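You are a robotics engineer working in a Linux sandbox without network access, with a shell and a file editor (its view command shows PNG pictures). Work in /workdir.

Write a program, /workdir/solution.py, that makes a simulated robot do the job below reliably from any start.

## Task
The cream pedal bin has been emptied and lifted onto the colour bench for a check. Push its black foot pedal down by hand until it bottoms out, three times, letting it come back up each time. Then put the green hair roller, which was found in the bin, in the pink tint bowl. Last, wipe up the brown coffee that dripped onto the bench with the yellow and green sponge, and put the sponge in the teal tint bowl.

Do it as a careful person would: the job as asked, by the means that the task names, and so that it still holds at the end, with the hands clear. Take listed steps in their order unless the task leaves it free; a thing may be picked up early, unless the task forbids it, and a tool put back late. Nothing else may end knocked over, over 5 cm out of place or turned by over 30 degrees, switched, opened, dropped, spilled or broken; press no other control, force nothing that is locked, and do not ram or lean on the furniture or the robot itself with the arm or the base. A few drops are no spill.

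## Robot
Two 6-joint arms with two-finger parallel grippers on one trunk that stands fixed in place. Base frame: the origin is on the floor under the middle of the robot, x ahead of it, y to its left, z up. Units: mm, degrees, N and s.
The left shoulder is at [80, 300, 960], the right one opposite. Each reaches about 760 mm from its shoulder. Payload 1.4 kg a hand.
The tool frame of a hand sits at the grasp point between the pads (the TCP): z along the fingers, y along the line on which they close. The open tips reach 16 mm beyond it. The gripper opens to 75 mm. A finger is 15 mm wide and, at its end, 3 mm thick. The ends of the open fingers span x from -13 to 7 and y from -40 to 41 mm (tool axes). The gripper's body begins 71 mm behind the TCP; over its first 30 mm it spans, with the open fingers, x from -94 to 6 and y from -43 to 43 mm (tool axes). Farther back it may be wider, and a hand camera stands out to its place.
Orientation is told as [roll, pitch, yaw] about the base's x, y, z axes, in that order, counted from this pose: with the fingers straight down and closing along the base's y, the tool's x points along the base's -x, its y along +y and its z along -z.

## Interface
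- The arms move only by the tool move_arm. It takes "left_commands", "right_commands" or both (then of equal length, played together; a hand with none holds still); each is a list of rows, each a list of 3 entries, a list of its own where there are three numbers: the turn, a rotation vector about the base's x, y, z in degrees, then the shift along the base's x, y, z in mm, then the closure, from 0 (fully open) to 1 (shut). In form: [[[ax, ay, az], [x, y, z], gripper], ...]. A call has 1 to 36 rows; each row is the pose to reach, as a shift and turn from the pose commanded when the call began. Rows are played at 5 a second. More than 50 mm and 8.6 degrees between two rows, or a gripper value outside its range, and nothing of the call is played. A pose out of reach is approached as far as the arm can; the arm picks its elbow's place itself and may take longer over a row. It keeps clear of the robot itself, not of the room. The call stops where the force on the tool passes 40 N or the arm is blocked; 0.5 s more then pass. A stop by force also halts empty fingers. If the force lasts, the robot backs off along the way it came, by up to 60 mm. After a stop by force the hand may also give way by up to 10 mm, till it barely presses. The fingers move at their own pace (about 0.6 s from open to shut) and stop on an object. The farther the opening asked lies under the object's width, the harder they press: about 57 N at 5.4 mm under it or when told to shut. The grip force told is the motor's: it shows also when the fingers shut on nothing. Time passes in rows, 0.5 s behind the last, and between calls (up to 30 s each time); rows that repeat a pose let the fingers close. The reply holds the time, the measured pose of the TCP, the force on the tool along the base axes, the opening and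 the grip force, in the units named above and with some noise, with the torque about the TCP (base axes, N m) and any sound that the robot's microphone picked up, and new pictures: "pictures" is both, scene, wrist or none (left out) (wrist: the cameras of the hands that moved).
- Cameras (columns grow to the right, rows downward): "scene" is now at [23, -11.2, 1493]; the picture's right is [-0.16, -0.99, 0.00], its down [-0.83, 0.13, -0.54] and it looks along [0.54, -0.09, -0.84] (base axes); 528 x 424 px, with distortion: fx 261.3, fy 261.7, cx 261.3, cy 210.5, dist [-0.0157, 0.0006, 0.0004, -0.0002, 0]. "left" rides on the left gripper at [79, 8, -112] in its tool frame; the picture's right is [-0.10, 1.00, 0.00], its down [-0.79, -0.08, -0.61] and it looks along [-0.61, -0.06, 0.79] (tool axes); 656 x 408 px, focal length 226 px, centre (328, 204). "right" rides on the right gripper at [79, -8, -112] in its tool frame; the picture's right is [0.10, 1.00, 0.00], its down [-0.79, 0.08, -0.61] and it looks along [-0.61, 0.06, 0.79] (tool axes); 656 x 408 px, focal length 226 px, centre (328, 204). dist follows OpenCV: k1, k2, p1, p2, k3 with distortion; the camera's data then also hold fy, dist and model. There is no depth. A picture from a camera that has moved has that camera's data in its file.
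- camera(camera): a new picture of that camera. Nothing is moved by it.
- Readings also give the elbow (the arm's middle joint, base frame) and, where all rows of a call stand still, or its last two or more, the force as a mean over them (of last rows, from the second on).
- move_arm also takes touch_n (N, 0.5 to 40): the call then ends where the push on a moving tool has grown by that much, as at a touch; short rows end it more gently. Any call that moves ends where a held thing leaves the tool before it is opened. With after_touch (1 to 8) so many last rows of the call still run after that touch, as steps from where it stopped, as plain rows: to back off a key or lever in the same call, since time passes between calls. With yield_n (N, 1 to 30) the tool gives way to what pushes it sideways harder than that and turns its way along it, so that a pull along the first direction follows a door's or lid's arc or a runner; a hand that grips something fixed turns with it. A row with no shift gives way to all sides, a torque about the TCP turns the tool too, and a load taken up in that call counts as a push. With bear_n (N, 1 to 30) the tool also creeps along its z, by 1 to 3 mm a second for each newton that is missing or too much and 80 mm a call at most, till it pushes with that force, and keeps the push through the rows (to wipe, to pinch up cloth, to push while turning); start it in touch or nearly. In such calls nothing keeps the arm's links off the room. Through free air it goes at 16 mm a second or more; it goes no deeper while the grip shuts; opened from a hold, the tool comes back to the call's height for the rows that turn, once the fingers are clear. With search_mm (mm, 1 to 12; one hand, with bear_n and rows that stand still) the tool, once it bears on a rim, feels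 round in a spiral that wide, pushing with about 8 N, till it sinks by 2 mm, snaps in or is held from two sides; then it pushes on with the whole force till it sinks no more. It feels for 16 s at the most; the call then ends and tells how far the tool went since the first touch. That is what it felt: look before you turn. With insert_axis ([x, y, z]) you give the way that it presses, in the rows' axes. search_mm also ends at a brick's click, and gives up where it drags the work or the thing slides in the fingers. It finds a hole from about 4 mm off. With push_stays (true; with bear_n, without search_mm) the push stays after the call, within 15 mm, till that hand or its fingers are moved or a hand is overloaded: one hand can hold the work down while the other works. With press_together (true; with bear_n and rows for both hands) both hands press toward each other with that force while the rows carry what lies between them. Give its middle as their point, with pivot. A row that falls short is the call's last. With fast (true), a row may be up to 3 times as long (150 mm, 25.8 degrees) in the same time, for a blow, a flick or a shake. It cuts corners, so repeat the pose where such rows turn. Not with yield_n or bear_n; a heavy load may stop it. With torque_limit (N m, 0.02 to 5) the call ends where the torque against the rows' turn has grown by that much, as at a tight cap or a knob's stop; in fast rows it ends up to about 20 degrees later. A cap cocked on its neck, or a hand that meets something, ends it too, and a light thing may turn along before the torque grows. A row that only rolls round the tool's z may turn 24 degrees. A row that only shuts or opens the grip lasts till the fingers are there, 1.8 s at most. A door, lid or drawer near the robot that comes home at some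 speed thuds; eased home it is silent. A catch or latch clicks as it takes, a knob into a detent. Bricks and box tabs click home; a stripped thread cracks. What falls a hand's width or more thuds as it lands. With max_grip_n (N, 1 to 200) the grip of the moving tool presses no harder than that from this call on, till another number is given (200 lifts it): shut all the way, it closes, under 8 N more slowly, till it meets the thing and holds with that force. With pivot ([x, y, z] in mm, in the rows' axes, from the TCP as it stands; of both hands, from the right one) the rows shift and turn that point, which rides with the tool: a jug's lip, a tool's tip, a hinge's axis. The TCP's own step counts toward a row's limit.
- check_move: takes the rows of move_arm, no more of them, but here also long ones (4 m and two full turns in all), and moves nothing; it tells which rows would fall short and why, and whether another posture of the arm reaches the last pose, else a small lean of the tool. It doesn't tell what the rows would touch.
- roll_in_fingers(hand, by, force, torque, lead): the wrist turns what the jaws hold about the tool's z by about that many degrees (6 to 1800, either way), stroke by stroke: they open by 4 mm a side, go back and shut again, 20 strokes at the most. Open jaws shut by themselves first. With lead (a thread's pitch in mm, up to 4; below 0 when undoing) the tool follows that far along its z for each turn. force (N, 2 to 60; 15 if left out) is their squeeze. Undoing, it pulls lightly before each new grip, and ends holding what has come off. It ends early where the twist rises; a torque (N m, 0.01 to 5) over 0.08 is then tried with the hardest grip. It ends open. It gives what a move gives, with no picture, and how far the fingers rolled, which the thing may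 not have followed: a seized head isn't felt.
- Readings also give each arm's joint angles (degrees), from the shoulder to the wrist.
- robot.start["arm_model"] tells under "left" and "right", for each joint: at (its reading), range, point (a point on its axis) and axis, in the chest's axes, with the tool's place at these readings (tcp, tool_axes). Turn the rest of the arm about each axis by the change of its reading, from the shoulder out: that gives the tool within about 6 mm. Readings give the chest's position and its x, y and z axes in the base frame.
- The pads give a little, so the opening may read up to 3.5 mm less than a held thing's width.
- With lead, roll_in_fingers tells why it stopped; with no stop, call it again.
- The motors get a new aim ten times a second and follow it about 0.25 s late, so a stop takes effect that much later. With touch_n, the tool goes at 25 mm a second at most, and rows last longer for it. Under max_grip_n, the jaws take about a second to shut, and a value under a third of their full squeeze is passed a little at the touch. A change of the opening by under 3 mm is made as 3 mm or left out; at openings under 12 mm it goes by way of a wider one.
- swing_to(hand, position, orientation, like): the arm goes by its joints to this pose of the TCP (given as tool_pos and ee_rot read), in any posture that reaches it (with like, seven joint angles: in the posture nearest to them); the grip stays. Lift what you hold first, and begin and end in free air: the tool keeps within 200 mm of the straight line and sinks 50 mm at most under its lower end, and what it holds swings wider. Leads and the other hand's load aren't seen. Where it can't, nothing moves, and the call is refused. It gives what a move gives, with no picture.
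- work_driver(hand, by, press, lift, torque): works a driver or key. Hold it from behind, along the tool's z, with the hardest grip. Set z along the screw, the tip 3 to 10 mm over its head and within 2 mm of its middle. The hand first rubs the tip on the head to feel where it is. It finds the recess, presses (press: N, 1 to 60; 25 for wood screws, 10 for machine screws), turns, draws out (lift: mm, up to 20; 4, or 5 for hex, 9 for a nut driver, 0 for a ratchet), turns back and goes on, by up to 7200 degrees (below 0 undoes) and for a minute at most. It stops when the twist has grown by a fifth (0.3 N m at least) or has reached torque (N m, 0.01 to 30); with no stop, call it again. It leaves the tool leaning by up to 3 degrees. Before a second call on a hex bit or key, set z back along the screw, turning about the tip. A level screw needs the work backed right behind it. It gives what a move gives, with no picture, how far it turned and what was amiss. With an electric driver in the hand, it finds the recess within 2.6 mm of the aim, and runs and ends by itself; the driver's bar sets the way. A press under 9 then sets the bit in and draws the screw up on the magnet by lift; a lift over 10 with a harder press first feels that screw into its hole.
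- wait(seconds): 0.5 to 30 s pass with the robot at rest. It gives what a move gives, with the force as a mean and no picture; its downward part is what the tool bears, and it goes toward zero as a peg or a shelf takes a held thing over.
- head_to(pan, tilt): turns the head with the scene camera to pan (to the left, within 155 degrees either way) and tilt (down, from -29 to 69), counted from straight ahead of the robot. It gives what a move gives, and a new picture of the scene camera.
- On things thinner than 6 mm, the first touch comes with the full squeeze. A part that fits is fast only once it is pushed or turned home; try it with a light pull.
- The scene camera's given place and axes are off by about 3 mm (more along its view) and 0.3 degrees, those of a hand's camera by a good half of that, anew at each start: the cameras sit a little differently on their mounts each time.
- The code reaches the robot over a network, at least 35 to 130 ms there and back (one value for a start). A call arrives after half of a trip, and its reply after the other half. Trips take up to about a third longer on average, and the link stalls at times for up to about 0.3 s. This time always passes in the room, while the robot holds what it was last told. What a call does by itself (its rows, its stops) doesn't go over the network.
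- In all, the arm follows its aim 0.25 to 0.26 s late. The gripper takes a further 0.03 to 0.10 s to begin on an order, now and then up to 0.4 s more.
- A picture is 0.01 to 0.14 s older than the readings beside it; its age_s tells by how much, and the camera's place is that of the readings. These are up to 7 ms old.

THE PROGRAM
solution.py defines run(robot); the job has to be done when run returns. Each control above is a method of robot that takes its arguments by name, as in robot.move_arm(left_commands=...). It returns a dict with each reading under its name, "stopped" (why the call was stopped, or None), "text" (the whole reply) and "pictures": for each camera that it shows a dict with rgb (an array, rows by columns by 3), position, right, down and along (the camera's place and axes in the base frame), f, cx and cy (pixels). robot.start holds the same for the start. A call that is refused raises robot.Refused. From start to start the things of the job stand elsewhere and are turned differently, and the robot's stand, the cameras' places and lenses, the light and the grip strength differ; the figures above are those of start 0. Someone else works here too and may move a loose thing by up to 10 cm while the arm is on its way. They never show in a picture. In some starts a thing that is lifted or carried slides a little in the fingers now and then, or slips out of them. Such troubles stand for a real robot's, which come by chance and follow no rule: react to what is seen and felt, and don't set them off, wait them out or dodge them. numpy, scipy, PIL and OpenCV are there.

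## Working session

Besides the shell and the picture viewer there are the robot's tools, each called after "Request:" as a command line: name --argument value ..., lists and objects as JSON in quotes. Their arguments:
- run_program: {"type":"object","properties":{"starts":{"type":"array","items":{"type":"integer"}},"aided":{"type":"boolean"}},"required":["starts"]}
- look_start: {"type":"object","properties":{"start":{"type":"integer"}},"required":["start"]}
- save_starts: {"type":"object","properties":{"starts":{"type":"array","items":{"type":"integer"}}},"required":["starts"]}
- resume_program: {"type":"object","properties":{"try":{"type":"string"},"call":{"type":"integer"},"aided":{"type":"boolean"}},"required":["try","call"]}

Start 0 reads:
time: 0.0
left_tool_pos: [396.7, 299.6, 884.8]
left_ee_rot: [0.3, 0.0, -0.5]
left_ft_force: [-0.1, -0.2, 0.0]
left_moment: [0.05, 0.04, -0.02]
left_opening: 74.9
left_grasp_force: 0.0
left_joint angles: [0.3, 26.7, 0.0, 93.3, 60.0, 90.3, -0.3]
left_elbow: [199.0, 299.0, 1195.9]
right_tool_pos: [306.6, -301.8, 884.5]
right_ee_rot: [-0.2, -0.3, 0.0]
right_ft_force: [-0.3, 0.5, 0.3]
right_moment: [-0.01, 0.0, -0.01]
right_opening: 74.9
right_grasp_force: 0.0
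right_joint angles: [-0.2, 7.9, 0.0, 118.4, 53.4, 90.2, -0.3]
right_elbow: [115.9, -300.1, 1221.9]
chest position: [0.1, -0.1, 960.1]
chest axes: [[1.0, 0.0, 0.0], [0.0, 1.0, 0.0], [0.0, 0.0, 1.0]]
head pan, tilt: [-9.2, 57.1]
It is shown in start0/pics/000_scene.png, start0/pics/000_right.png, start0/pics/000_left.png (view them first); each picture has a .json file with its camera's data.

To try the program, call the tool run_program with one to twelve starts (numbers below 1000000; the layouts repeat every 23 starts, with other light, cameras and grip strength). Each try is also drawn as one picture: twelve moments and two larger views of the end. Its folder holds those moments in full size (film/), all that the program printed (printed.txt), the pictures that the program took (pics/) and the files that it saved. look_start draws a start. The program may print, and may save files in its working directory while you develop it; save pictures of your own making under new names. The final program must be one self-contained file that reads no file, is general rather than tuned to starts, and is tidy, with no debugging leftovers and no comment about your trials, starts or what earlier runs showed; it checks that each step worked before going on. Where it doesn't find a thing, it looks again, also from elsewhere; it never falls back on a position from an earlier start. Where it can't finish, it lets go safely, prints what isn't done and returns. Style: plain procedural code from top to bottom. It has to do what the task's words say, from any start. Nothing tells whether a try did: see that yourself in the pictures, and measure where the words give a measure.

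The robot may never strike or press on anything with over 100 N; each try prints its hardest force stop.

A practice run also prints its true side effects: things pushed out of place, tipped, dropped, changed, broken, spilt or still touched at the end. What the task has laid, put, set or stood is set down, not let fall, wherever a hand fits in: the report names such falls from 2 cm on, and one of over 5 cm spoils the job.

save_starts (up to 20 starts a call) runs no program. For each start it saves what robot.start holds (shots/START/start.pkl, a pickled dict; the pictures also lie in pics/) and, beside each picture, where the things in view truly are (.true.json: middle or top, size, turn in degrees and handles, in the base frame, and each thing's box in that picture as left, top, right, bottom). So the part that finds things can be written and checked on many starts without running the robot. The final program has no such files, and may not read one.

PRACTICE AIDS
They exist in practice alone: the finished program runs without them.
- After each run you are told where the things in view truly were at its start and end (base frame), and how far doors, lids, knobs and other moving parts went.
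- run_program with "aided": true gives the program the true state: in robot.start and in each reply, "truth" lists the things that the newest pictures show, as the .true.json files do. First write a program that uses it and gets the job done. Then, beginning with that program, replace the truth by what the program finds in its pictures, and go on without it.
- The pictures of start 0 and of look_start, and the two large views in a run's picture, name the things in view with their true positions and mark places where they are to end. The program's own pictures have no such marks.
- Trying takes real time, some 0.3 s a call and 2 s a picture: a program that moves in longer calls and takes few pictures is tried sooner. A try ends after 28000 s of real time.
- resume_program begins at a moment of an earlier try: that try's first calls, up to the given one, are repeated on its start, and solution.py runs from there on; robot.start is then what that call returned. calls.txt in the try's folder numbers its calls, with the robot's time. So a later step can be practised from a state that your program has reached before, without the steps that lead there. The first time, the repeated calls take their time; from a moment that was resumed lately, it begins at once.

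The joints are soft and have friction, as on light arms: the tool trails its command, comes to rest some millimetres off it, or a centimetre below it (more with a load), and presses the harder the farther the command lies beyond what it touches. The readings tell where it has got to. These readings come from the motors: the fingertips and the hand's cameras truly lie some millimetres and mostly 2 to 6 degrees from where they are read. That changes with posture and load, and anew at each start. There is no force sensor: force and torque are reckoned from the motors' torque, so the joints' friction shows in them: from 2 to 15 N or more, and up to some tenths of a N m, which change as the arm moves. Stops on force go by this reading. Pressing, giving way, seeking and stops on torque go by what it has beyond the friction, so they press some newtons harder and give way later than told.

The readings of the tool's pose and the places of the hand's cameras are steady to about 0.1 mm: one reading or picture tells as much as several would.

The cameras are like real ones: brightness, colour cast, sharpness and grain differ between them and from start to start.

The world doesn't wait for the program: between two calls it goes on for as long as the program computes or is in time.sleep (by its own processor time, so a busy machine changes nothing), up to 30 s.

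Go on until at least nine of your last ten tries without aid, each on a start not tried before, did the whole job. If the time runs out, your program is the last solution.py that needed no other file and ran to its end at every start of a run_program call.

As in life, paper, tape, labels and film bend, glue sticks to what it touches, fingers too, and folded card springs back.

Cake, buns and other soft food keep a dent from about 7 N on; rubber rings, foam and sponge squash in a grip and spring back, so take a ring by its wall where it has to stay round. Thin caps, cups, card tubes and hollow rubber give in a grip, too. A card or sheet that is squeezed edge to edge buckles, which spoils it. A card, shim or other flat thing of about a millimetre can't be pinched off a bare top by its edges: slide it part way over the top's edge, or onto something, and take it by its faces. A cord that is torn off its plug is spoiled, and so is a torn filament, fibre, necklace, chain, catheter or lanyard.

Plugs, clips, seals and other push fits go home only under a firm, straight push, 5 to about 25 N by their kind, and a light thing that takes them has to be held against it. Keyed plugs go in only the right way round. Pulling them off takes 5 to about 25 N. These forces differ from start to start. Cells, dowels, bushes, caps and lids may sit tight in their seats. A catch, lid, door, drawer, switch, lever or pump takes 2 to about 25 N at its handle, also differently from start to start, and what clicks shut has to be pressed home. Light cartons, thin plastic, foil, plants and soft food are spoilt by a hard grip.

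```bash
cd /workdir; ls -laR . | head -50; cat start0/pics/*.json; nproc; free -g; python3 -c "import cv2, scipy, numpy; print(cv2.__version__, scipy.__version__, numpy.__version__)"
```

```text
.:
total 16
drwxr-xr-x  4 agent agent 4096 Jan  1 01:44 .
drwxr-xr-x 22 root  root  4096 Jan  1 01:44 ..
drwxr-xr-x  2 agent agent 4096 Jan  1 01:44 pics
drwxr-xr-x  3 agent agent 4096 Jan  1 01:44 start0

./pics:
total 8
drwxr-xr-x 2 agent agent 4096 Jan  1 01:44 .
drwxr-xr-x 4 agent agent 4096 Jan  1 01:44 ..

./start0:
total 12
drwxr-xr-x 3 agent agent 4096 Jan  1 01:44 .
drwxr-xr-x 4 agent agent 4096 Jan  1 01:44 ..
drwxr-xr-x 2 agent agent 4096 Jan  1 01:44 pics

./start0/pics:
total 1092
drwxr-xr-x 2 agent agent   4096 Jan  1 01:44 .
drwxr-xr-x 3 agent agent   4096 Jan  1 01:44 ..
-rw-r--r-- 1 agent agent    195 Jan  1  1970 000_left.json
-rw-r--r-- 1 agent agent 365029 Jan  1  1970 000_left.png
-rw-r--r-- 1 agent agent    197 Jan  1  1970 000_right.json
-rw-r--r-- 1 agent agent 397386 Jan  1  1970 000_right.png
-rw-r--r-- 1 agent agent    275 Jan  1  1970 000_scene.json
-rw-r--r-- 1 agent agent 326995 Jan  1  1970 000_scene.png
{"position": [318.8, 307.7, 997.3], "right": [0.1067, 0.9943, 0.0062], "down": [0.786, -0.0882, 0.6119], "along": [0.6089, -0.0604, -0.7909], "f": 226.2, "cx": 328.0, "cy": 204.0, "age_s": 0.038}{"position": [226.7, -309.1, 995.8], "right": [-0.0973, 0.9953, -0.0035], "down": [0.7832, 0.0788, 0.6167], "along": [0.6141, 0.0573, -0.7872], "f": 226.2, "cx": 328.0, "cy": 204.0, "age_s": 0.033}{"position": [23.0, -11.2, 1493.0], "right": [-0.1603, -0.9871, 0.0], "down": [-0.8284, 0.1345, -0.5437], "along": [0.5367, -0.0872, -0.8393], "f": 261.3, "cx": 261.3, "cy": 210.5, "fy": 261.7, "dist": [-0.0157, 0.0006, 0.0004, -0.0002, 0], "model": "radial", "age_s":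 0.033}2
               total        used        free      shared  buff/cache   available
Mem:               3           0           3           0           0           3
Swap:              0           0           0
4.12.0 1.16.1 2.3.5
```

View /workdir/start0/pics/000_scene.png

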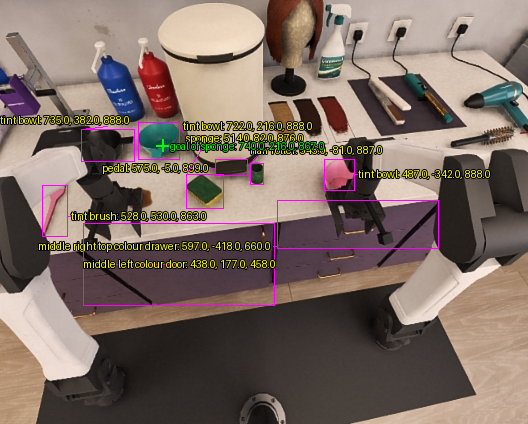

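View /workdir/start0/pics/000_right.png

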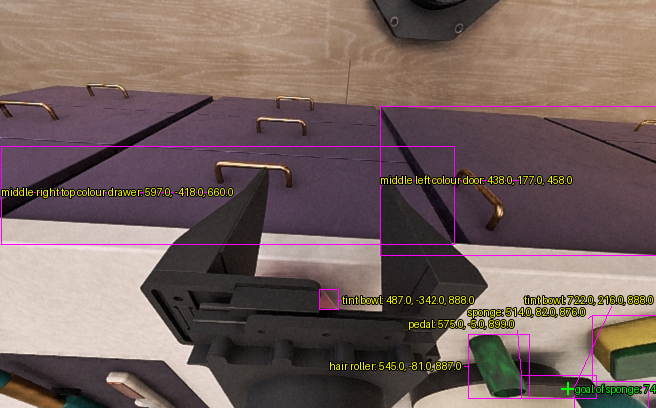

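View /workdir/start0/pics/000_left.png

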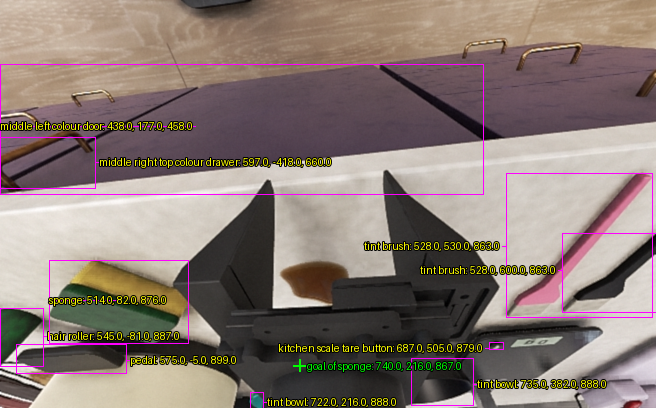

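Request:
save_starts --starts '[0,1,2,3,4,5,6,7,8,9,10,11,12,13,14,15,16,17,18,19]'

```text
shots/0: start.pkl, pics/000_scene.true.json, pics/000_right.true.json, pics/000_left.true.json
shots/1: start.pkl, pics/000_scene.true.json, pics/000_right.true.json, pics/000_left.true.json
shots/2: start.pkl, pics/000_scene.true.json, pics/000_right.true.json, pics/000_left.true.json
shots/3: start.pkl, pics/000_scene.true.json, pics/000_right.true.json, pics/000_left.true.json
start 4: the simulator could not run this start; take another
shots/5: start.pkl, pics/000_scene.true.json, pics/000_right.true.json, pics/000_left.true.json
shots/6: start.pkl, pics/000_scene.true.json, pics/000_right.true.json, pics/000_left.true.json
shots/7: start.pkl, pics/000_scene.true.json, pics/000_right.true.json, pics/000_left.true.json
start 8: the simulator could not run this start; take another
shots/9: start.pkl, pics/000_scene.true.json, pics/000_right.true.json, pics/000_left.true.json
shots/10: start.pkl, pics/000_scene.true.json, pics/000_right.true.json, pics/000_left.true.json
shots/11: start.pkl, pics/000_scene.true.json, pics/000_right.true.json, pics/000_left.true.json
shots/12: start.pkl, pics/000_scene.true.json, pics/000_right.true.json, pics/000_left.true.json
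shots/13: start.pkl, pics/000_scene.true.json, pics/000_right.true.json, pics/000_left.true.json
shots/14: start.pkl, pics/000_scene.true.json, pics/000_right.true.json, pics/000_left.true.json
shots/15: start.pkl, pics/000_scene.true.json, pics/000_right.true.json, pics/000_left.true.json
shots/16: start.pkl, pics/000_scene.true.json, pics/000_right.true.json, pics/000_left.true.json
shots/17: start.pkl, pics/000_scene.true.json, pics/000_right.true.json, pics/000_left.true.json
shots/18: start.pkl, pics/000_scene.true.json, pics/000_right.true.json, pics/000_left.true.json
shots/19: start.pkl, pics/000_scene.true.json, pics/000_right.true.json, pics/000_left.true.json
```

```bash
cd /workdir; ls shots/0 shots/0/pics; cat shots/0/pics/000_scene.true.json; echo; python3 -c "
import pickle
s=pickle.load(open('shots/0/start.pkl','rb'))
for k,v in s.items():
    if k=='pictures':
        for c,p in v.items(): print(c,{a:(b if a!='rgb' else b.shape) for a,b in p.items()})
    else: print(k,':',v)
"
```

```text
shots/0:
pics
start.pkl

shots/0/pics:
000_left.json
000_left.png
000_left.true.json
000_right.json
000_right.png
000_right.true.json
000_scene.json
000_scene.png
000_scene.true.json
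{"time_s": 0.0, "things": [{"name": "pedal", "centre": [575.0, -5.0, 899.0], "handles": [[572.0, -5.0, 904.0]], "moves": "turns", "axis": [0.0, -1.0, 0.0], "pivot": [820.0, -5.0, 896.0], "now": -0.0, "shut_open": [0.0, 6.0], "box": [215, 159, 247, 175]}, {"name": "hair roller", "centre": [545.0, -81.0, 887.0], "size": [40.0, 35.0, 55.0], "yaw": 69.0, "tilt": 0, "foot_top_z": [860.0, 915.0], "box": [250, 163, 263, 184]}, {"name": "tint bowl", "centre": [487.0, -342.0, 888.0], "size": [168.0, 132.0, 56.0], "yaw": -24.0, "tilt": 0, "foot_top_z": [860.0, 916.0], "handles": [[549.0, -370.0, 912.0]], "box": [324, 159, 354, 190]}, {"name": "sponge", "centre": [514.0, 82.0, 876.0], "corners": [[530.0, 133.0, 863.0], [460.0, 77.0, 889.0], [498.0, 31.0, 863.0], [568.0, 87.0, 863.0]], "top_z": 892.0, "box": [186, 174, 223, 208]}, {"name": "tint bowl", "centre": [722.0, 216.0, 888.0], "size": [168.0, 132.0, 56.0], "yaw": 179.0, "tilt": 0, "foot_top_z": [860.0, 916.0], "handles": [[655.0, 217.0, 912.0]], "box": [138, 122, 179, 159]}, {"name": "tint brush", "centre": [528.0, 530.0, 863.0], "size": [210.0, 44.0, 7.0], "yaw": 0.0, "tilt": 0, "foot_top_z": [860.0, 867.0], "box": [42, 185, 67, 236]}, {"name": "tint brush", "centre": [528.0, 600.0, 863.0], "size": [210.0, 44.0, 7.0], "yaw": 0.0, "tilt": 0, "foot_top_z": [860.0, 867.0]}, {"name": "tint bowl", "centre": [735.0, 382.0, 888.0], "size": [168.0, 132.0, 56.0], "yaw": -90.0, "tilt": 0, "foot_top_z": [860.0, 916.0], "handles": [[735.0, 315.0, 912.0]], "box": [81, 129, 134, 161]}, {"name": "kitchen scale tare button", "centre": [687.0, 505.0, 879.0], "handles": [[687.0, 505.0, 881.0]], "moves": "slides", "axis": [0.0, 0.0, -1.0], "now": -0.0, "shut_open": [0.0, 2.0]}, {"name": "middle right top colour drawer", "centre": [597.0, -418.0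, 660.0], "handles": [[396.0, -417.0, 689.0]], "moves": "slides", "axis": [-1.0, 0.0, 0.0], "now": 0.0, "shut_open": [0.0, 352.0], "box": [277, 200, 438, 248]}, {"name": "middle left colour door", "centre": [438.0, 177.0, 458.0], "handles": [[396.0, -77.0, 710.0]], "moves": "turns", "axis": [0.0, 0.0, -1.0], "pivot": [430.0, 469.0, 95.0], "now": 0.0, "shut_open": [0.0, 100.0], "box": [83, 223, 274, 305]}]}
stopped : None
text : time: 0.0
left_tool_pos: [396.7, 299.6, 884.8]
left_ee_rot: [0.3, 0.0, -0.5]
left_ft_force: [-0.1, -0.2, 0.0]
left_moment: [0.05, 0.04, -0.02]
left_opening: 74.9
left_grasp_force: 0.0
left_joint angles: [0.3, 26.7, 0.0, 93.3, 60.0, 90.3, -0.3]
left_elbow: [199.0, 299.0, 1195.9]
right_tool_pos: [306.6, -301.8, 884.5]
right_ee_rot: [-0.2, -0.3, 0.0]
right_ft_force: [-0.3, 0.5, 0.3]
right_moment: [-0.01, 0.0, -0.01]
right_opening: 74.9
right_grasp_force: 0.0
right_joint angles: [-0.2, 7.9, 0.0, 118.4, 53.4, 90.2, -0.3]
right_elbow: [115.9, -300.1, 1221.9]
chest position: [0.1, -0.1, 960.1]
chest axes: [[1.0, 0.0, 0.0], [0.0, 1.0, 0.0], [0.0, 0.0, 1.0]]
head pan, tilt: [-9.2, 57.1]
time : 0.0
left_tool_pos : [396.7, 299.6, 884.8]
left_ee_rot : [0.3, 0.0, -0.5]
left_ft_force : [-0.1, -0.2, 0.0]
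left_moment : [0.05, 0.04, -0.02]
left_opening : 74.9
left_grasp_force : 0.0
left_joint angles : [0.3, 26.7, 0.0, 93.3, 60.0, 90.3, -0.3]
left_elbow : [199.0, 299.0, 1195.9]
right_tool_pos : [306.6, -301.8, 884.5]
right_ee_rot : [-0.2, -0.3, 0.0]
right_ft_force : [-0.3, 0.5, 0.3]
right_moment : [-0.01, 0.0, -0.01]
right_opening : 74.9
right_grasp_force : 0.0
right_joint angles : [-0.2, 7.9, 0.0, 118.4, 53.4, 90.2, -0.3]
right_elbow : [115.9, -300.1, 1221.9]
chest position : [0.1, -0.1, 960.1]
chest axes : [[1.0, 0.0, 0.0], [0.0, 1.0, 0.0], [0.0, 0.0, 1.0]]
head pan, tilt : [-9.2, 57.1]
scene {'position': array([  23. ,  -11.2, 1493. ]), 'right': array([-0.1603, -0.9871,  0.    ]), 'down': array([-0.8284,  0.1345, -0.5437]), 'along': array([ 0.5367, -0.0872, -0.8393]), 'f': 261.3, 'cx': 261.3, 'cy': 210.5, 'fy': 261.7, 'dist': array([-0.0157,  0.0006,  0.0004, -0.0002,  0.    ]), 'model': 'radial', 'age_s': 0.033, 'rgb': (424, 528, 3)}
right {'position': array([ 226.7, -309.1,  995.8]), 'right': array([-0.0973,  0.9953, -0.0035]), 'down': array([0.7832, 0.0788, 0.6167]), 'along': array([ 0.6141,  0.0573, -0.7872]), 'f': 226.2, 'cx': 328.0, 'cy': 204.0, 'age_s': 0.033, 'rgb': (408, 656, 3)}
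left {'position': array([318.8, 307.7, 997.3]), 'right': array([0.1067, 0.9943, 0.0062]), 'down': array([ 0.786 , -0.0882,  0.6119]), 'along': array([ 0.6089, -0.0604, -0.7909]), 'f': 226.2, 'cx': 328.0, 'cy': 204.0, 'age_s': 0.038, 'rgb': (408, 656, 3)}
arm_model : {'left': {'at': [0.27, 26.72, 0.0, 93.3, 60.0, 90.35, -0.25], 'range': [[-148.0, 173.0], [-88.0, 118.0], [0.0, 0.0], [2.0, 175.0], [-88.0, 88.0], [2.0, 178.0], [-118.0, 118.0]], 'point': [[60.0, 300.0, -40.9], [80.0, 299.9, 0.0], [80.0, 299.9, 0.0], [198.7, 299.3, 235.8], [440.8, 298.2, 165.2], [480.3, 298.0, 91.2], [440.8, 298.4, 55.9]], 'axis': [[0.0, 0.0, -1.0], [0.0046, 1.0, 0.0], [0.0, 0.0, 0.0], [0.0046, 1.0, 0.0], [0.0046, 1.0, 0.0], [1.0, -0.0046, -0.0003], [0.0002, -0.006, 1.0]], 'slides': [False, False, False, False, False, False, False], 'tcp': [396.8, 299.6, -75.1], 'tool_axes': [[-1.0, 0.009, 0.0003], [0.009, 0.9999, 0.006], [-0.0002, 0.006, -1.0]]}, 'right': {'at': [-0.25, 7.87, 0.0, 118.37, 53.43, 90.19, -0.27], 'range': [[-148.0, 173.0], [-88.0, 118.0], [0.0, 0.0], [2.0, 175.0], [-88.0, 88.0], [2.0, 178.0], [-118.0, 118.0]], 'point': [[60.0, -300.0, -40.9], [80.0, -300.1, 0.0], [80.0, -300.1, 0.0], [116.1, -300.2, 261.5], [349.2, -301.2, 165.1], [389.1, -301.4, 91.3], [349.8, -301.4, 55.8]], 'axis': [[0.0, 0.0, 1.0], [0.0043, 1.0, 0.0], [0.0, 0.0, 0.0], [0.0043, 1.0, 0.0], [0.0043, 1.0, 0.0], [-1.0, 0.0043, -0.0058], [0.0058, -0.0033, -1.0]], 'slides': [False, False, False, False, False, False, False], 'tcp': [306.6, -301.8, -75.5], 'tool_axes': [[-1.0, -0.0004, -0.0058], [-0.0004, 1.0, -0.0033], [0.0058, -0.0033, -1.0]]}}
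```

Request:
save_starts --starts '[20,21,22,23,24,25,26,27,28,29,30,31]'

```text
shots/20: start.pkl, pics/000_scene.true.json, pics/000_right.true.json, pics/000_left.true.json
shots/21: start.pkl, pics/000_scene.true.json, pics/000_right.true.json, pics/000_left.true.json
shots/22: start.pkl, pics/000_scene.true.json, pics/000_right.true.json, pics/000_left.true.json
shots/23: start.pkl, pics/000_scene.true.json, pics/000_right.true.json, pics/000_left.true.json
shots/24: start.pkl, pics/000_scene.true.json, pics/000_right.true.json, pics/000_left.true.json
shots/25: start.pkl, pics/000_scene.true.json, pics/000_right.true.json, pics/000_left.true.json
shots/26: start.pkl, pics/000_scene.true.json, pics/000_right.true.json, pics/000_left.true.json
start 27: the simulator could not run this start; take another
shots/28: start.pkl, pics/000_scene.true.json, pics/000_right.true.json, pics/000_left.true.json
shots/29: start.pkl, pics/000_scene.true.json, pics/000_right.true.json, pics/000_left.true.json
shots/30: start.pkl, pics/000_scene.true.json, pics/000_right.true.json, pics/000_left.true.json
start 31: the simulator could not run this start; take another
```

```bash
cd /workdir; mkdir -p dev; cat > dev/mont.py <<'E'
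import pickle,cv2,numpy as np,os,sys
ss=[s for s in range(23) if os.path.exists(f'shots/{s}/start.pkl')]
ims=[]
for s in ss:
    d=pickle.load(open(f'shots/{s}/start.pkl','rb'))
    im=d['pictures']['scene']['rgb'][:,:,::-1].copy()
    print(s,im.shape,d['head pan, tilt'],d['pictures']['scene']['position'],d['pictures']['scene']['f'],d['left_tool_pos'],d['right_tool_pos'],d['chest position'], d['pictures']['left']['f'], d['pictures']['left']['rgb'].shape)
    im=cv2.resize(im,(660,530),interpolation=cv2.INTER_CUBIC)[:400]
    cv2.putText(im,str(s),(5,390),0,1,(0,255,255),2)
    ims.append(im)
while len(ims)%6: ims.append(np.zeros_like(ims[0]))
for i in range(0,len(ims),6):
    cv2.imwrite(f'dev/m{i//6}.png',np.vstack([np.hstack(ims[i+j:i+j+2]) for j in (0,2,4)]))
E
python3 dev/mont.py
python3 - <<'E'
import json,os
for s in range(32):
    p=f'/workdir/shots/{s}/pics/000_scene.true.json'
    if not os.path.exists(p): continue
    t=json.load(open(p))['things']
    print('---',s)
    for x in t:
        if x['name'] in('pedal',): print('  pedal',x['centre'],x['handles'],x['pivot'],x['axis'],x['shut_open'])
        elif x['name'] in('hair roller','tint bowl'): print('  ',x['name'],x['centre'],x['size'],x['yaw'],x['tilt'])
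        elif x['name']=='sponge': print('  sponge',x['centre'],x['corners'],x['top_z'])
    print('    others',set(x['name'] for x in t)-{'pedal','hair roller','tint bowl','sponge'}) if s<3 else None
    if s>22 and s>24: break
E
```

```text
0 (424, 528, 3) [-9.2, 57.1] [  23.   -11.2 1493. ] 261.3 [396.7, 299.6, 884.8] [306.6, -301.8, 884.5] [0.1, -0.1, 960.1] 226.2 (408, 656, 3)
1 (424, 528, 3) [-4.5, 47.7] [  32.8   -6.2 1505.2] 248.1 [396.5, 300.9, 885.2] [306.3, -299.9, 884.5] [0.0, 0.1, 960.1] 226.2 (408, 656, 3)
2 (424, 528, 3) [-17.6, 50.5] [  27.   -23.2 1501.5] 218.6 [392.8, 299.0, 889.5] [398.6, -300.5, 885.3] [-0.0, 0.1, 960.0] 226.2 (408, 656, 3)
3 (424, 528, 3) [-15.7, 57.3] [  21.   -18.9 1492.8] 216.3 [393.8, 297.7, 889.1] [397.5, -302.7, 885.4] [0.1, -0.1, 959.9] 226.2 (408, 656, 3)
5 (424, 528, 3) [-22.0, 48.3] [  26.9  -29.5 1504.5] 254.8 [398.3, 303.1, 885.7] [393.9, -303.0, 885.1] [-0.1, -0.0, 960.0] 226.2 (408, 656, 3)
6 (424, 528, 3) [-21.1, 59.1] [  17.1  -24.4 1490.6] 231.8 [398.1, 299.2, 884.7] [307.9, -299.8, 884.4] [0.0, 0.0, 960.0] 226.2 (408, 656, 3)
7 (424, 528, 3) [-9.7, 46.4] [  33.   -13.5 1507.1] 238.0 [398.8, 303.1, 886.1] [306.3, -302.1, 884.6] [-0.0, 0.0, 960.1] 226.2 (408, 656, 3)
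9 (424, 528, 3) [-7.4, 52.4] [  28.1   -9.7 1498.9] 237.9 [396.7, 297.5, 886.1] [397.3, -300.7, 885.4] [-0.0, 0.1, 960.1] 226.2 (408, 656, 3)
10 (424, 528, 3) [-3.3, 48.5] [  32.3   -4.5 1504.2] 210.2 [399.1, 299.4, 885.3] [398.3, -299.6, 884.4] [-0.0, 0.0, 960.1] 226.2 (408, 656, 3)
11 (424, 528, 3) [-7.2, 54.0] [  26.6   -9.2 1496.9] 283.6 [394.1, 299.8, 888.1] [398.3, -297.6, 885.2] [-0.1, -0.1, 959.9] 226.2 (408, 656, 3)
12 (424, 528, 3) [-0.9, 51.5] [ 2.9500e+01 -1.2000e+00  1.5002e+03] 280.5 [398.3, 301.8, 885.9] [306.9, -302.4, 884.5] [-0.1, -0.0, 960.0] 226.2 (408, 656, 3)
13 (424, 528, 3) [-12.7, 58.4] [  20.7  -15.  1491.4] 240.5 [396.4, 303.3, 886.8] [398.1, -303.1, 885.8] [0.0, -0.0, 960.3] 226.2 (408, 656, 3)
14 (424, 528, 3) [-4.1, 45.6] [  34.6   -5.7 1508.1] 257.1 [397.2, 300.6, 886.4] [398.7, -297.3, 885.2] [-0.1, -0.0, 960.0] 226.2 (408, 656, 3)
15 (424, 528, 3) [-10.6, 48.2] [  31.3  -14.4 1504.5] 271.9 [397.5, 302.7, 885.7] [306.3, -302.3, 884.8] [0.0, -0.1, 960.0] 226.2 (408, 656, 3)
16 (424, 528, 3) [-8.5, 44.8] [  34.6  -12.  1509.3] 218.6 [397.5, 299.9, 886.0] [396.8, -300.1, 884.9] [0.0, -0.0, 959.9] 226.2 (408, 656, 3)
17 (424, 528, 3) [-3.6, 50.7] [  30.2   -4.8 1501.1] 239.3 [397.8, 298.4, 885.9] [397.7, -300.3, 884.9] [-0.1, -0.0, 960.0] 226.2 (408, 656, 3)
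18 (424, 528, 3) [-12.4, 39.6] [  37.3  -18.4 1516.8] 232.0 [397.4, 300.0, 886.9] [398.2, -300.5, 885.3] [-0.2, 0.0, 960.0] 226.2 (408, 656, 3)
19 (424, 528, 3) [3.3, 43.7] [  36.2    4.8 1510.9] 244.9 [305.8, 298.0, 885.5] [307.2, -301.0, 884.6] [-0.2, 0.2, 959.9] 226.2 (408, 656, 3)
20 (424, 528, 3) [4.3, 48.1] [  32.5    5.9 1504.7] 270.7 [396.6, 300.2, 884.7] [302.2, -302.0, 884.4] [-0.1, -0.1, 959.9] 226.2 (408, 656, 3)
21 (424, 528, 3) [-4.4, 38.7] [  39.6   -6.5 1518.3] 285.5 [393.3, 297.5, 890.2] [398.1, -303.4, 885.7] [0.0, -0.1, 960.2] 226.2 (408, 656, 3)
22 (424, 528, 3) [-3.5, 43.4] [  36.4   -5.1 1511.4] 227.7 [393.2, 300.1, 889.4] [398.4, -297.1, 885.4] [-0.0, 0.2, 960.1] 226.2 (408, 656, 3)
--- 0
  pedal [575.0, -5.0, 899.0] [[572.0, -5.0, 904.0]] [820.0, -5.0, 896.0] [0.0, -1.0, 0.0] [0.0, 6.0]
   hair roller [545.0, -81.0, 887.0] [40.0, 35.0, 55.0] 69.0 0
   tint bowl [487.0, -342.0, 888.0] [168.0, 132.0, 56.0] -24.0 0
  sponge [514.0, 82.0, 876.0] [[530.0, 133.0, 863.0], [460.0, 77.0, 889.0], [498.0, 31.0, 863.0], [568.0, 87.0, 863.0]] 892.0
   tint bowl [722.0, 216.0, 888.0] [168.0, 132.0, 56.0] 179.0 0
   tint bowl [735.0, 382.0, 888.0] [168.0, 132.0, 56.0] -90.0 0
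    others {'kitchen scale tare button', 'middle left colour door', 'tint brush', 'middle right top colour drawer'}
--- 1
  pedal [561.0, -5.0, 899.0] [[558.0, -5.0, 904.0]] [806.0, -5.0, 896.0] [0.0, -1.0, 0.0] [0.0, 6.0]
   hair roller [483.0, -86.0, 887.0] [40.0, 35.0, 55.0] 1.0 0
   tint bowl [492.0, -300.0, 888.0] [168.0, 132.0, 56.0] 73.0 0
  sponge [488.0, 144.0, 876.0] [[457.0, 188.0, 863.0], [435.0, 132.0, 863.0], [519.0, 100.0, 889.0], [541.0, 156.0, 863.0]] 892.0
   tint bowl [722.0, 202.0, 888.0] [168.0, 132.0, 56.0] -90.0 0
   tint bowl [722.0, 382.0, 888.0] [168.0, 132.0, 56.0] -90.0 0
    others {'kitchen scale tare button', 'middle right top colour drawer', 'kitchen scale', 'middle left colour door', 'tint brush', 'pedal bin'}
--- 2
  pedal [545.0, -5.0, 899.0] [[542.0, -5.0, 904.0]] [790.0, -5.0, 896.0] [0.0, -1.0, 0.0] [0.0, 6.0]
   hair roller [524.0, -250.0, 887.0] [40.0, 35.0, 55.0] -29.0 0
   tint bowl [489.0, -427.0, 888.0] [168.0, 132.0, 56.0] -149.0 0
  sponge [500.0, 162.0, 876.0] [[498.0, 216.0, 863.0], [450.0, 181.0, 863.0], [502.0, 108.0, 889.0], [550.0, 143.0, 863.0]] 892.0
   tint bowl [689.0, 206.0, 888.0] [168.0, 132.0, 56.0] -176.0 0
   tint bowl [706.0, 382.0, 888.0] [168.0, 132.0, 56.0] -90.0 0
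    others {'kitchen scale tare button', 'middle right top colour drawer', 'tint brush', 'kitchen scale', 'hair tress', 'pedal bin'}
--- 3
  pedal [561.0, -76.0, 899.0] [[558.0, -76.0, 904.0]] [806.0, -76.0, 896.0] [0.0, -1.0, 0.0] [0.0, 6.0]
   hair roller [485.0, -138.0, 887.0] [40.0, 35.0, 55.0] 157.0 0
   tint bowl [576.0, -428.0, 888.0] [168.0, 132.0, 56.0] 95.0 0
  sponge [489.0, 29.0, 876.0] [[482.0, 82.0, 863.0], [442.0, 3.0, 877.0], [496.0, -24.0, 863.0], [536.0, 56.0, 863.0]] 892.0
   tint bowl [722.0, 131.0, 888.0] [168.0, 132.0, 56.0] -90.0 0
   tint bowl [722.0, 311.0, 888.0] [168.0, 132.0, 56.0] -90.0 0
--- 5
  pedal [494.0, -155.0, 899.0] [[491.0, -155.0, 904.0]] [739.0, -155.0, 896.0] [0.0, -1.0, 0.0] [0.0, 6.0]
   hair roller [449.0, -200.0, 887.0] [40.0, 35.0, 55.0] 58.0 0
   tint bowl [500.0, -523.0, 888.0] [168.0, 132.0, 56.0] -33.0 0
  sponge [453.0, -44.0, 876.0] [[473.0, 6.0, 889.0], [415.0, -6.0, 863.0], [433.0, -94.0, 863.0], [491.0, -82.0, 863.0]] 892.0
   tint bowl [695.0, 58.0, 888.0] [168.0, 132.0, 56.0] -175.0 0
   tint bowl [655.0, 232.0, 888.0] [168.0, 132.0, 56.0] -90.0 0
--- 6
  pedal [501.0, -55.0, 899.0] [[498.0, -55.0, 904.0]] [746.0, -55.0, 896.0] [0.0, -1.0, 0.0] [0.0, 6.0]
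   hair roller [462.0, -246.0, 887.0] [40.0, 35.0, 55.0] -49.0 0
   tint bowl [501.0, -426.0, 888.0] [168.0, 132.0, 56.0] 158.0 0
  sponge [451.0, 32.0, 876.0] [[442.0, 85.0, 889.0], [398.0, 44.0, 877.0], [460.0, -21.0, 863.0], [504.0, 20.0, 877.0]] 892.0
   tint bowl [661.0, 152.0, 888.0] [168.0, 132.0, 56.0] -90.0 0
   tint bowl [661.0, 332.0, 888.0] [168.0, 132.0, 56.0] -90.0 0
--- 7
  pedal [576.0, -55.0, 899.0] [[573.0, -55.0, 904.0]] [821.0, -55.0, 896.0] [0.0, -1.0, 0.0] [0.0, 6.0]
   hair roller [516.0, -229.0, 887.0] [40.0, 35.0, 55.0] 168.0 0
   tint bowl [482.0, -408.0, 888.0] [168.0, 132.0, 56.0] -69.0 0
  sponge [480.0, -53.0, 876.0] [[475.0, 1.0, 863.0], [432.0, -78.0, 863.0], [485.0, -107.0, 863.0], [528.0, -28.0, 877.0]] 892.0
   tint bowl [737.0, 152.0, 888.0] [168.0, 132.0, 56.0] -90.0 0
   tint bowl [737.0, 332.0, 888.0] [168.0, 132.0, 56.0] -90.0 0
--- 9
  pedal [576.0, -5.0, 899.0] [[573.0, -5.0, 904.0]] [821.0, -5.0, 896.0] [0.0, -1.0, 0.0] [0.0, 6.0]
   hair roller [494.0, -152.0, 887.0] [40.0, 35.0, 55.0] -63.0 0
   tint bowl [538.0, -363.0, 888.0] [168.0, 132.0, 56.0] 13.0 0
  sponge [551.0, 86.0, 876.0] [[525.0, 133.0, 863.0], [517.0, 44.0, 877.0], [577.0, 39.0, 863.0], [585.0, 128.0, 863.0]] 892.0
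   tint bowl [750.0, 210.0, 888.0] [168.0, 132.0, 56.0] 5.0 0
   tint bowl [736.0, 382.0, 888.0] [168.0, 132.0, 56.0] -90.0 0
--- 10
  pedal [590.0, -55.0, 899.0] [[587.0, -55.0, 904.0]] [835.0, -55.0, 896.0] [0.0, -1.0, 0.0] [0.0, 6.0]
   hair roller [561.0, -137.0, 887.0] [40.0, 35.0, 55.0] -100.0 0
   tint bowl [543.0, -480.0, 888.0] [168.0, 132.0, 56.0] -127.0 0
  sponge [527.0, 30.0, 876.0] [[527.0, 84.0, 877.0], [477.0, 10.0, 889.0], [527.0, -24.0, 863.0], [577.0, 50.0, 863.0]] 892.0
   tint bowl [750.0, 152.0, 888.0] [168.0, 132.0, 56.0] -90.0 0
   tint bowl [750.0, 332.0, 888.0] [168.0, 132.0, 56.0] -90.0 0
--- 11
  pedal [561.0, -24.0, 899.0] [[558.0, -24.0, 904.0]] [806.0, -24.0, 896.0] [0.0, -1.0, 0.0] [0.0, 6.0]
   hair roller [521.0, -125.0, 887.0] [40.0, 35.0, 55.0] -123.0 0
   tint bowl [528.0, -349.0, 888.0] [168.0, 132.0, 56.0] 125.0 0
  sponge [505.0, 62.0, 876.0] [[492.0, 114.0, 877.0], [462.0, 30.0, 889.0], [518.0, 10.0, 877.0], [548.0, 94.0, 863.0]] 892.0
   tint bowl [722.0, 183.0, 888.0] [168.0, 132.0, 56.0] -90.0 0
   tint bowl [722.0, 363.0, 888.0] [168.0, 132.0, 56.0] -90.0 0
--- 12
  pedal [501.0, 45.0, 899.0] [[498.0, 45.0, 904.0]] [746.0, 45.0, 896.0] [0.0, -1.0, 0.0] [0.0, 6.0]
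   hair roller [475.0, -85.0, 887.0] [40.0, 35.0, 55.0] 153.0 0
   tint bowl [476.0, -223.0, 888.0] [168.0, 132.0, 56.0] -180.0 0
  sponge [454.0, 184.0, 876.0] [[499.0, 214.0, 863.0], [409.0, 214.0, 889.0], [409.0, 154.0, 863.0], [499.0, 154.0, 863.0]] 892.0
   tint bowl [661.0, 252.0, 888.0] [168.0, 132.0, 56.0] -90.0 0
   tint bowl [661.0, 432.0, 888.0] [168.0, 132.0, 56.0] -90.0 0
--- 13
  pedal [548.0, -5.0, 899.0] [[545.0, -5.0, 904.0]] [793.0, -5.0, 896.0] [0.0, -1.0, 0.0] [0.0, 6.0]
   hair roller [531.0, -95.0, 887.0] [40.0, 35.0, 55.0] -123.0 0
   tint bowl [527.0, -420.0, 888.0] [168.0, 132.0, 56.0] -137.0 0
  sponge [512.0, 163.0, 876.0] [[529.0, 214.0, 877.0], [471.0, 198.0, 863.0], [495.0, 112.0, 863.0], [553.0, 128.0, 863.0]] 892.0
   tint bowl [709.0, 202.0, 888.0] [168.0, 132.0, 56.0] -90.0 0
   tint bowl [709.0, 382.0, 888.0] [168.0, 132.0, 56.0] -90.0 0
--- 14
  pedal [538.0, 45.0, 899.0] [[535.0, 45.0, 904.0]] [783.0, 45.0, 896.0] [0.0, -1.0, 0.0] [0.0, 6.0]
   hair roller [506.0, -22.0, 887.0] [40.0, 35.0, 55.0] 122.0 0
   tint bowl [550.0, -274.0, 888.0] [168.0, 132.0, 56.0] -131.0 0
  sponge [489.0, 133.0, 876.0] [[527.0, 172.0, 863.0], [439.0, 153.0, 889.0], [451.0, 94.0, 863.0], [539.0, 113.0, 863.0]] 892.0
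   tint bowl [699.0, 252.0, 888.0] [168.0, 132.0, 56.0] -90.0 0
   tint bowl [699.0, 432.0, 888.0] [168.0, 132.0, 56.0] -90.0 0
--- 15
  pedal [536.0, -55.0, 899.0] [[533.0, -55.0, 904.0]] [781.0, -55.0, 896.0] [0.0, -1.0, 0.0] [0.0, 6.0]
   hair roller [502.0, -152.0, 887.0] [40.0, 35.0, 55.0] 13.0 0
   tint bowl [484.0, -352.0, 888.0] [168.0, 132.0, 56.0] 54.0 0
  sponge [471.0, 90.0, 876.0] [[495.0, 138.0, 863.0], [417.0, 94.0, 863.0], [447.0, 42.0, 863.0], [525.0, 86.0, 889.0]] 892.0
   tint bowl [682.0, 163.0, 888.0] [168.0, 132.0, 56.0] 174.0 0
   tint bowl [697.0, 332.0, 888.0] [168.0, 132.0, 56.0] -90.0 0
--- 16
  pedal [538.0, -5.0, 899.0] [[535.0, -5.0, 904.0]] [783.0, -5.0, 896.0] [0.0, -1.0, 0.0] [0.0, 6.0]
   hair roller [475.0, -59.0, 887.0] [40.0, 35.0, 55.0] 124.0 0
   tint bowl [533.0, -313.0, 888.0] [168.0, 132.0, 56.0] -158.0 0
  sponge [497.0, 84.0, 876.0] [[473.0, 132.0, 877.0], [462.0, 43.0, 889.0], [521.0, 36.0, 877.0], [532.0, 125.0, 863.0]] 892.0
   tint bowl [699.0, 202.0, 888.0] [168.0, 132.0, 56.0] -90.0 0
   tint bowl [699.0, 382.0, 888.0] [168.0, 132.0, 56.0] -90.0 0
--- 17
  pedal [611.0, -29.0, 899.0] [[608.0, -29.0, 904.0]] [856.0, -29.0, 896.0] [0.0, -1.0, 0.0] [0.0, 6.0]
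   hair roller [585.0, -150.0, 887.0] [40.0, 35.0, 55.0] 59.0 0
   tint bowl [573.0, -286.0, 888.0] [168.0, 132.0, 56.0] -171.0 0
  sponge [532.0, 77.0, 876.0] [[539.0, 130.0, 863.0], [480.0, 63.0, 877.0], [525.0, 24.0, 863.0], [584.0, 91.0, 863.0]] 892.0
   tint bowl [739.0, 189.0, 888.0] [168.0, 132.0, 56.0] -179.0 0
   tint bowl [772.0, 358.0, 888.0] [168.0, 132.0, 56.0] -90.0 0
--- 18
  pedal [561.0, 30.0, 899.0] [[558.0, 30.0, 904.0]] [806.0, 30.0, 896.0] [0.0, -1.0, 0.0] [0.0, 6.0]
   hair roller [515.0, -65.0, 887.0] [40.0, 35.0, 55.0] -145.0 0
   tint bowl [531.0, -322.0, 888.0] [168.0, 132.0, 56.0] -149.0 0
  sponge [523.0, 98.0, 876.0] [[550.0, 145.0, 877.0], [490.0, 141.0, 863.0], [496.0, 51.0, 863.0], [556.0, 55.0, 863.0]] 892.0
   tint bowl [722.0, 237.0, 888.0] [168.0, 132.0, 56.0] -90.0 0
   tint bowl [722.0, 417.0, 888.0] [168.0, 132.0, 56.0] -90.0 0
--- 19
  pedal [511.0, 54.0, 899.0] [[508.0, 54.0, 904.0]] [756.0, 54.0, 896.0] [0.0, -1.0, 0.0] [0.0, 6.0]
   hair roller [469.0, 4.0, 887.0] [40.0, 35.0, 55.0] 165.0 0
   tint bowl [515.0, -229.0, 888.0] [168.0, 132.0, 56.0] -4.0 0
  sponge [421.0, 234.0, 876.0] [[463.0, 268.0, 877.0], [374.0, 260.0, 889.0], [379.0, 200.0, 877.0], [468.0, 208.0, 863.0]] 892.0
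   tint bowl [672.0, 261.0, 888.0] [168.0, 132.0, 56.0] -90.0 0
   tint bowl [672.0, 441.0, 888.0] [168.0, 132.0, 56.0] -90.0 0
--- 20
  pedal [539.0, -5.0, 899.0] [[536.0, -5.0, 904.0]] [784.0, -5.0, 896.0] [0.0, -1.0, 0.0] [0.0, 6.0]
   hair roller [490.0, -99.0, 887.0] [40.0, 35.0, 55.0] 103.0 0
   tint bowl [515.0, -245.0, 888.0] [168.0, 132.0, 56.0] 179.0 0
  sponge [504.0, 132.0, 876.0] [[488.0, 183.0, 863.0], [463.0, 97.0, 863.0], [520.0, 81.0, 877.0], [545.0, 167.0, 889.0]] 892.0
   tint bowl [733.0, 212.0, 888.0] [168.0, 132.0, 56.0] -176.0 0
   tint bowl [699.0, 382.0, 888.0] [168.0, 132.0, 56.0] -90.0 0
--- 21
  pedal [546.0, -55.0, 899.0] [[543.0, -55.0, 904.0]] [791.0, -55.0, 896.0] [0.0, -1.0, 0.0] [0.0, 6.0]
   hair roller [473.0, -223.0, 887.0] [40.0, 35.0, 55.0] 108.0 0
   tint bowl [572.0, -394.0, 888.0] [168.0, 132.0, 56.0] -88.0 0
  sponge [549.0, 131.0, 876.0] [[595.0, 160.0, 877.0], [505.0, 162.0, 863.0], [503.0, 102.0, 877.0], [593.0, 100.0, 889.0]] 892.0
   tint bowl [706.0, 152.0, 888.0] [168.0, 132.0, 56.0] -90.0 0
   tint bowl [706.0, 332.0, 888.0] [168.0, 132.0, 56.0] -90.0 0
--- 22
  pedal [561.0, 12.0, 899.0] [[558.0, 12.0, 904.0]] [806.0, 12.0, 896.0] [0.0, -1.0, 0.0] [0.0, 6.0]
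   hair roller [496.0, -130.0, 887.0] [40.0, 35.0, 55.0] 149.0 0
   tint bowl [545.0, -323.0, 888.0] [168.0, 132.0, 56.0] -173.0 0
  sponge [516.0, 126.0, 876.0] [[533.0, 177.0, 863.0], [475.0, 162.0, 863.0], [499.0, 75.0, 889.0], [557.0, 90.0, 863.0]] 892.0
   tint bowl [722.0, 219.0, 888.0] [168.0, 132.0, 56.0] -90.0 0
   tint bowl [722.0, 399.0, 888.0] [168.0, 132.0, 56.0] -90.0 0
--- 23
  pedal [575.0, -5.0, 899.0] [[572.0, -5.0, 904.0]] [820.0, -5.0, 896.0] [0.0, -1.0, 0.0] [0.0, 6.0]
   hair roller [545.0, -81.0, 887.0] [40.0, 35.0, 55.0] 69.0 0
   tint bowl [487.0, -342.0, 888.0] [168.0, 132.0, 56.0] -24.0 0
  sponge [514.0, 82.0, 876.0] [[530.0, 133.0, 863.0], [460.0, 77.0, 889.0], [498.0, 31.0, 863.0], [568.0, 87.0, 863.0]] 892.0
   tint bowl [722.0, 216.0, 888.0] [168.0, 132.0, 56.0] 179.0 0
   tint bowl [735.0, 382.0, 888.0] [168.0, 132.0, 56.0] -90.0 0
--- 24
  pedal [561.0, -5.0, 899.0] [[558.0, -5.0, 904.0]] [806.0, -5.0, 896.0] [0.0, -1.0, 0.0] [0.0, 6.0]
   hair roller [483.0, -86.0, 887.0] [40.0, 35.0, 55.0] 1.0 0
   tint bowl [492.0, -300.0, 888.0] [168.0, 132.0, 56.0] 73.0 0
  sponge [488.0, 144.0, 876.0] [[457.0, 188.0, 863.0], [435.0, 132.0, 863.0], [519.0, 100.0, 889.0], [541.0, 156.0, 863.0]] 892.0
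   tint bowl [722.0, 202.0, 888.0] [168.0, 132.0, 56.0] -90.0 0
   tint bowl [722.0, 382.0, 888.0] [168.0, 132.0, 56.0] -90.0 0
--- 25
  pedal [545.0, -5.0, 899.0] [[542.0, -5.0, 904.0]] [790.0, -5.0, 896.0] [0.0, -1.0, 0.0] [0.0, 6.0]
   hair roller [524.0, -250.0, 887.0] [40.0, 35.0, 55.0] -29.0 0
   tint bowl [489.0, -427.0, 888.0] [168.0, 132.0, 56.0] -149.0 0
  sponge [500.0, 162.0, 876.0] [[498.0, 216.0, 863.0], [450.0, 181.0, 863.0], [502.0, 108.0, 889.0], [550.0, 143.0, 863.0]] 892.0
   tint bowl [689.0, 206.0, 888.0] [168.0, 132.0, 56.0] -176.0 0
   tint bowl [706.0, 382.0, 888.0] [168.0, 132.0, 56.0] -90.0 0
```

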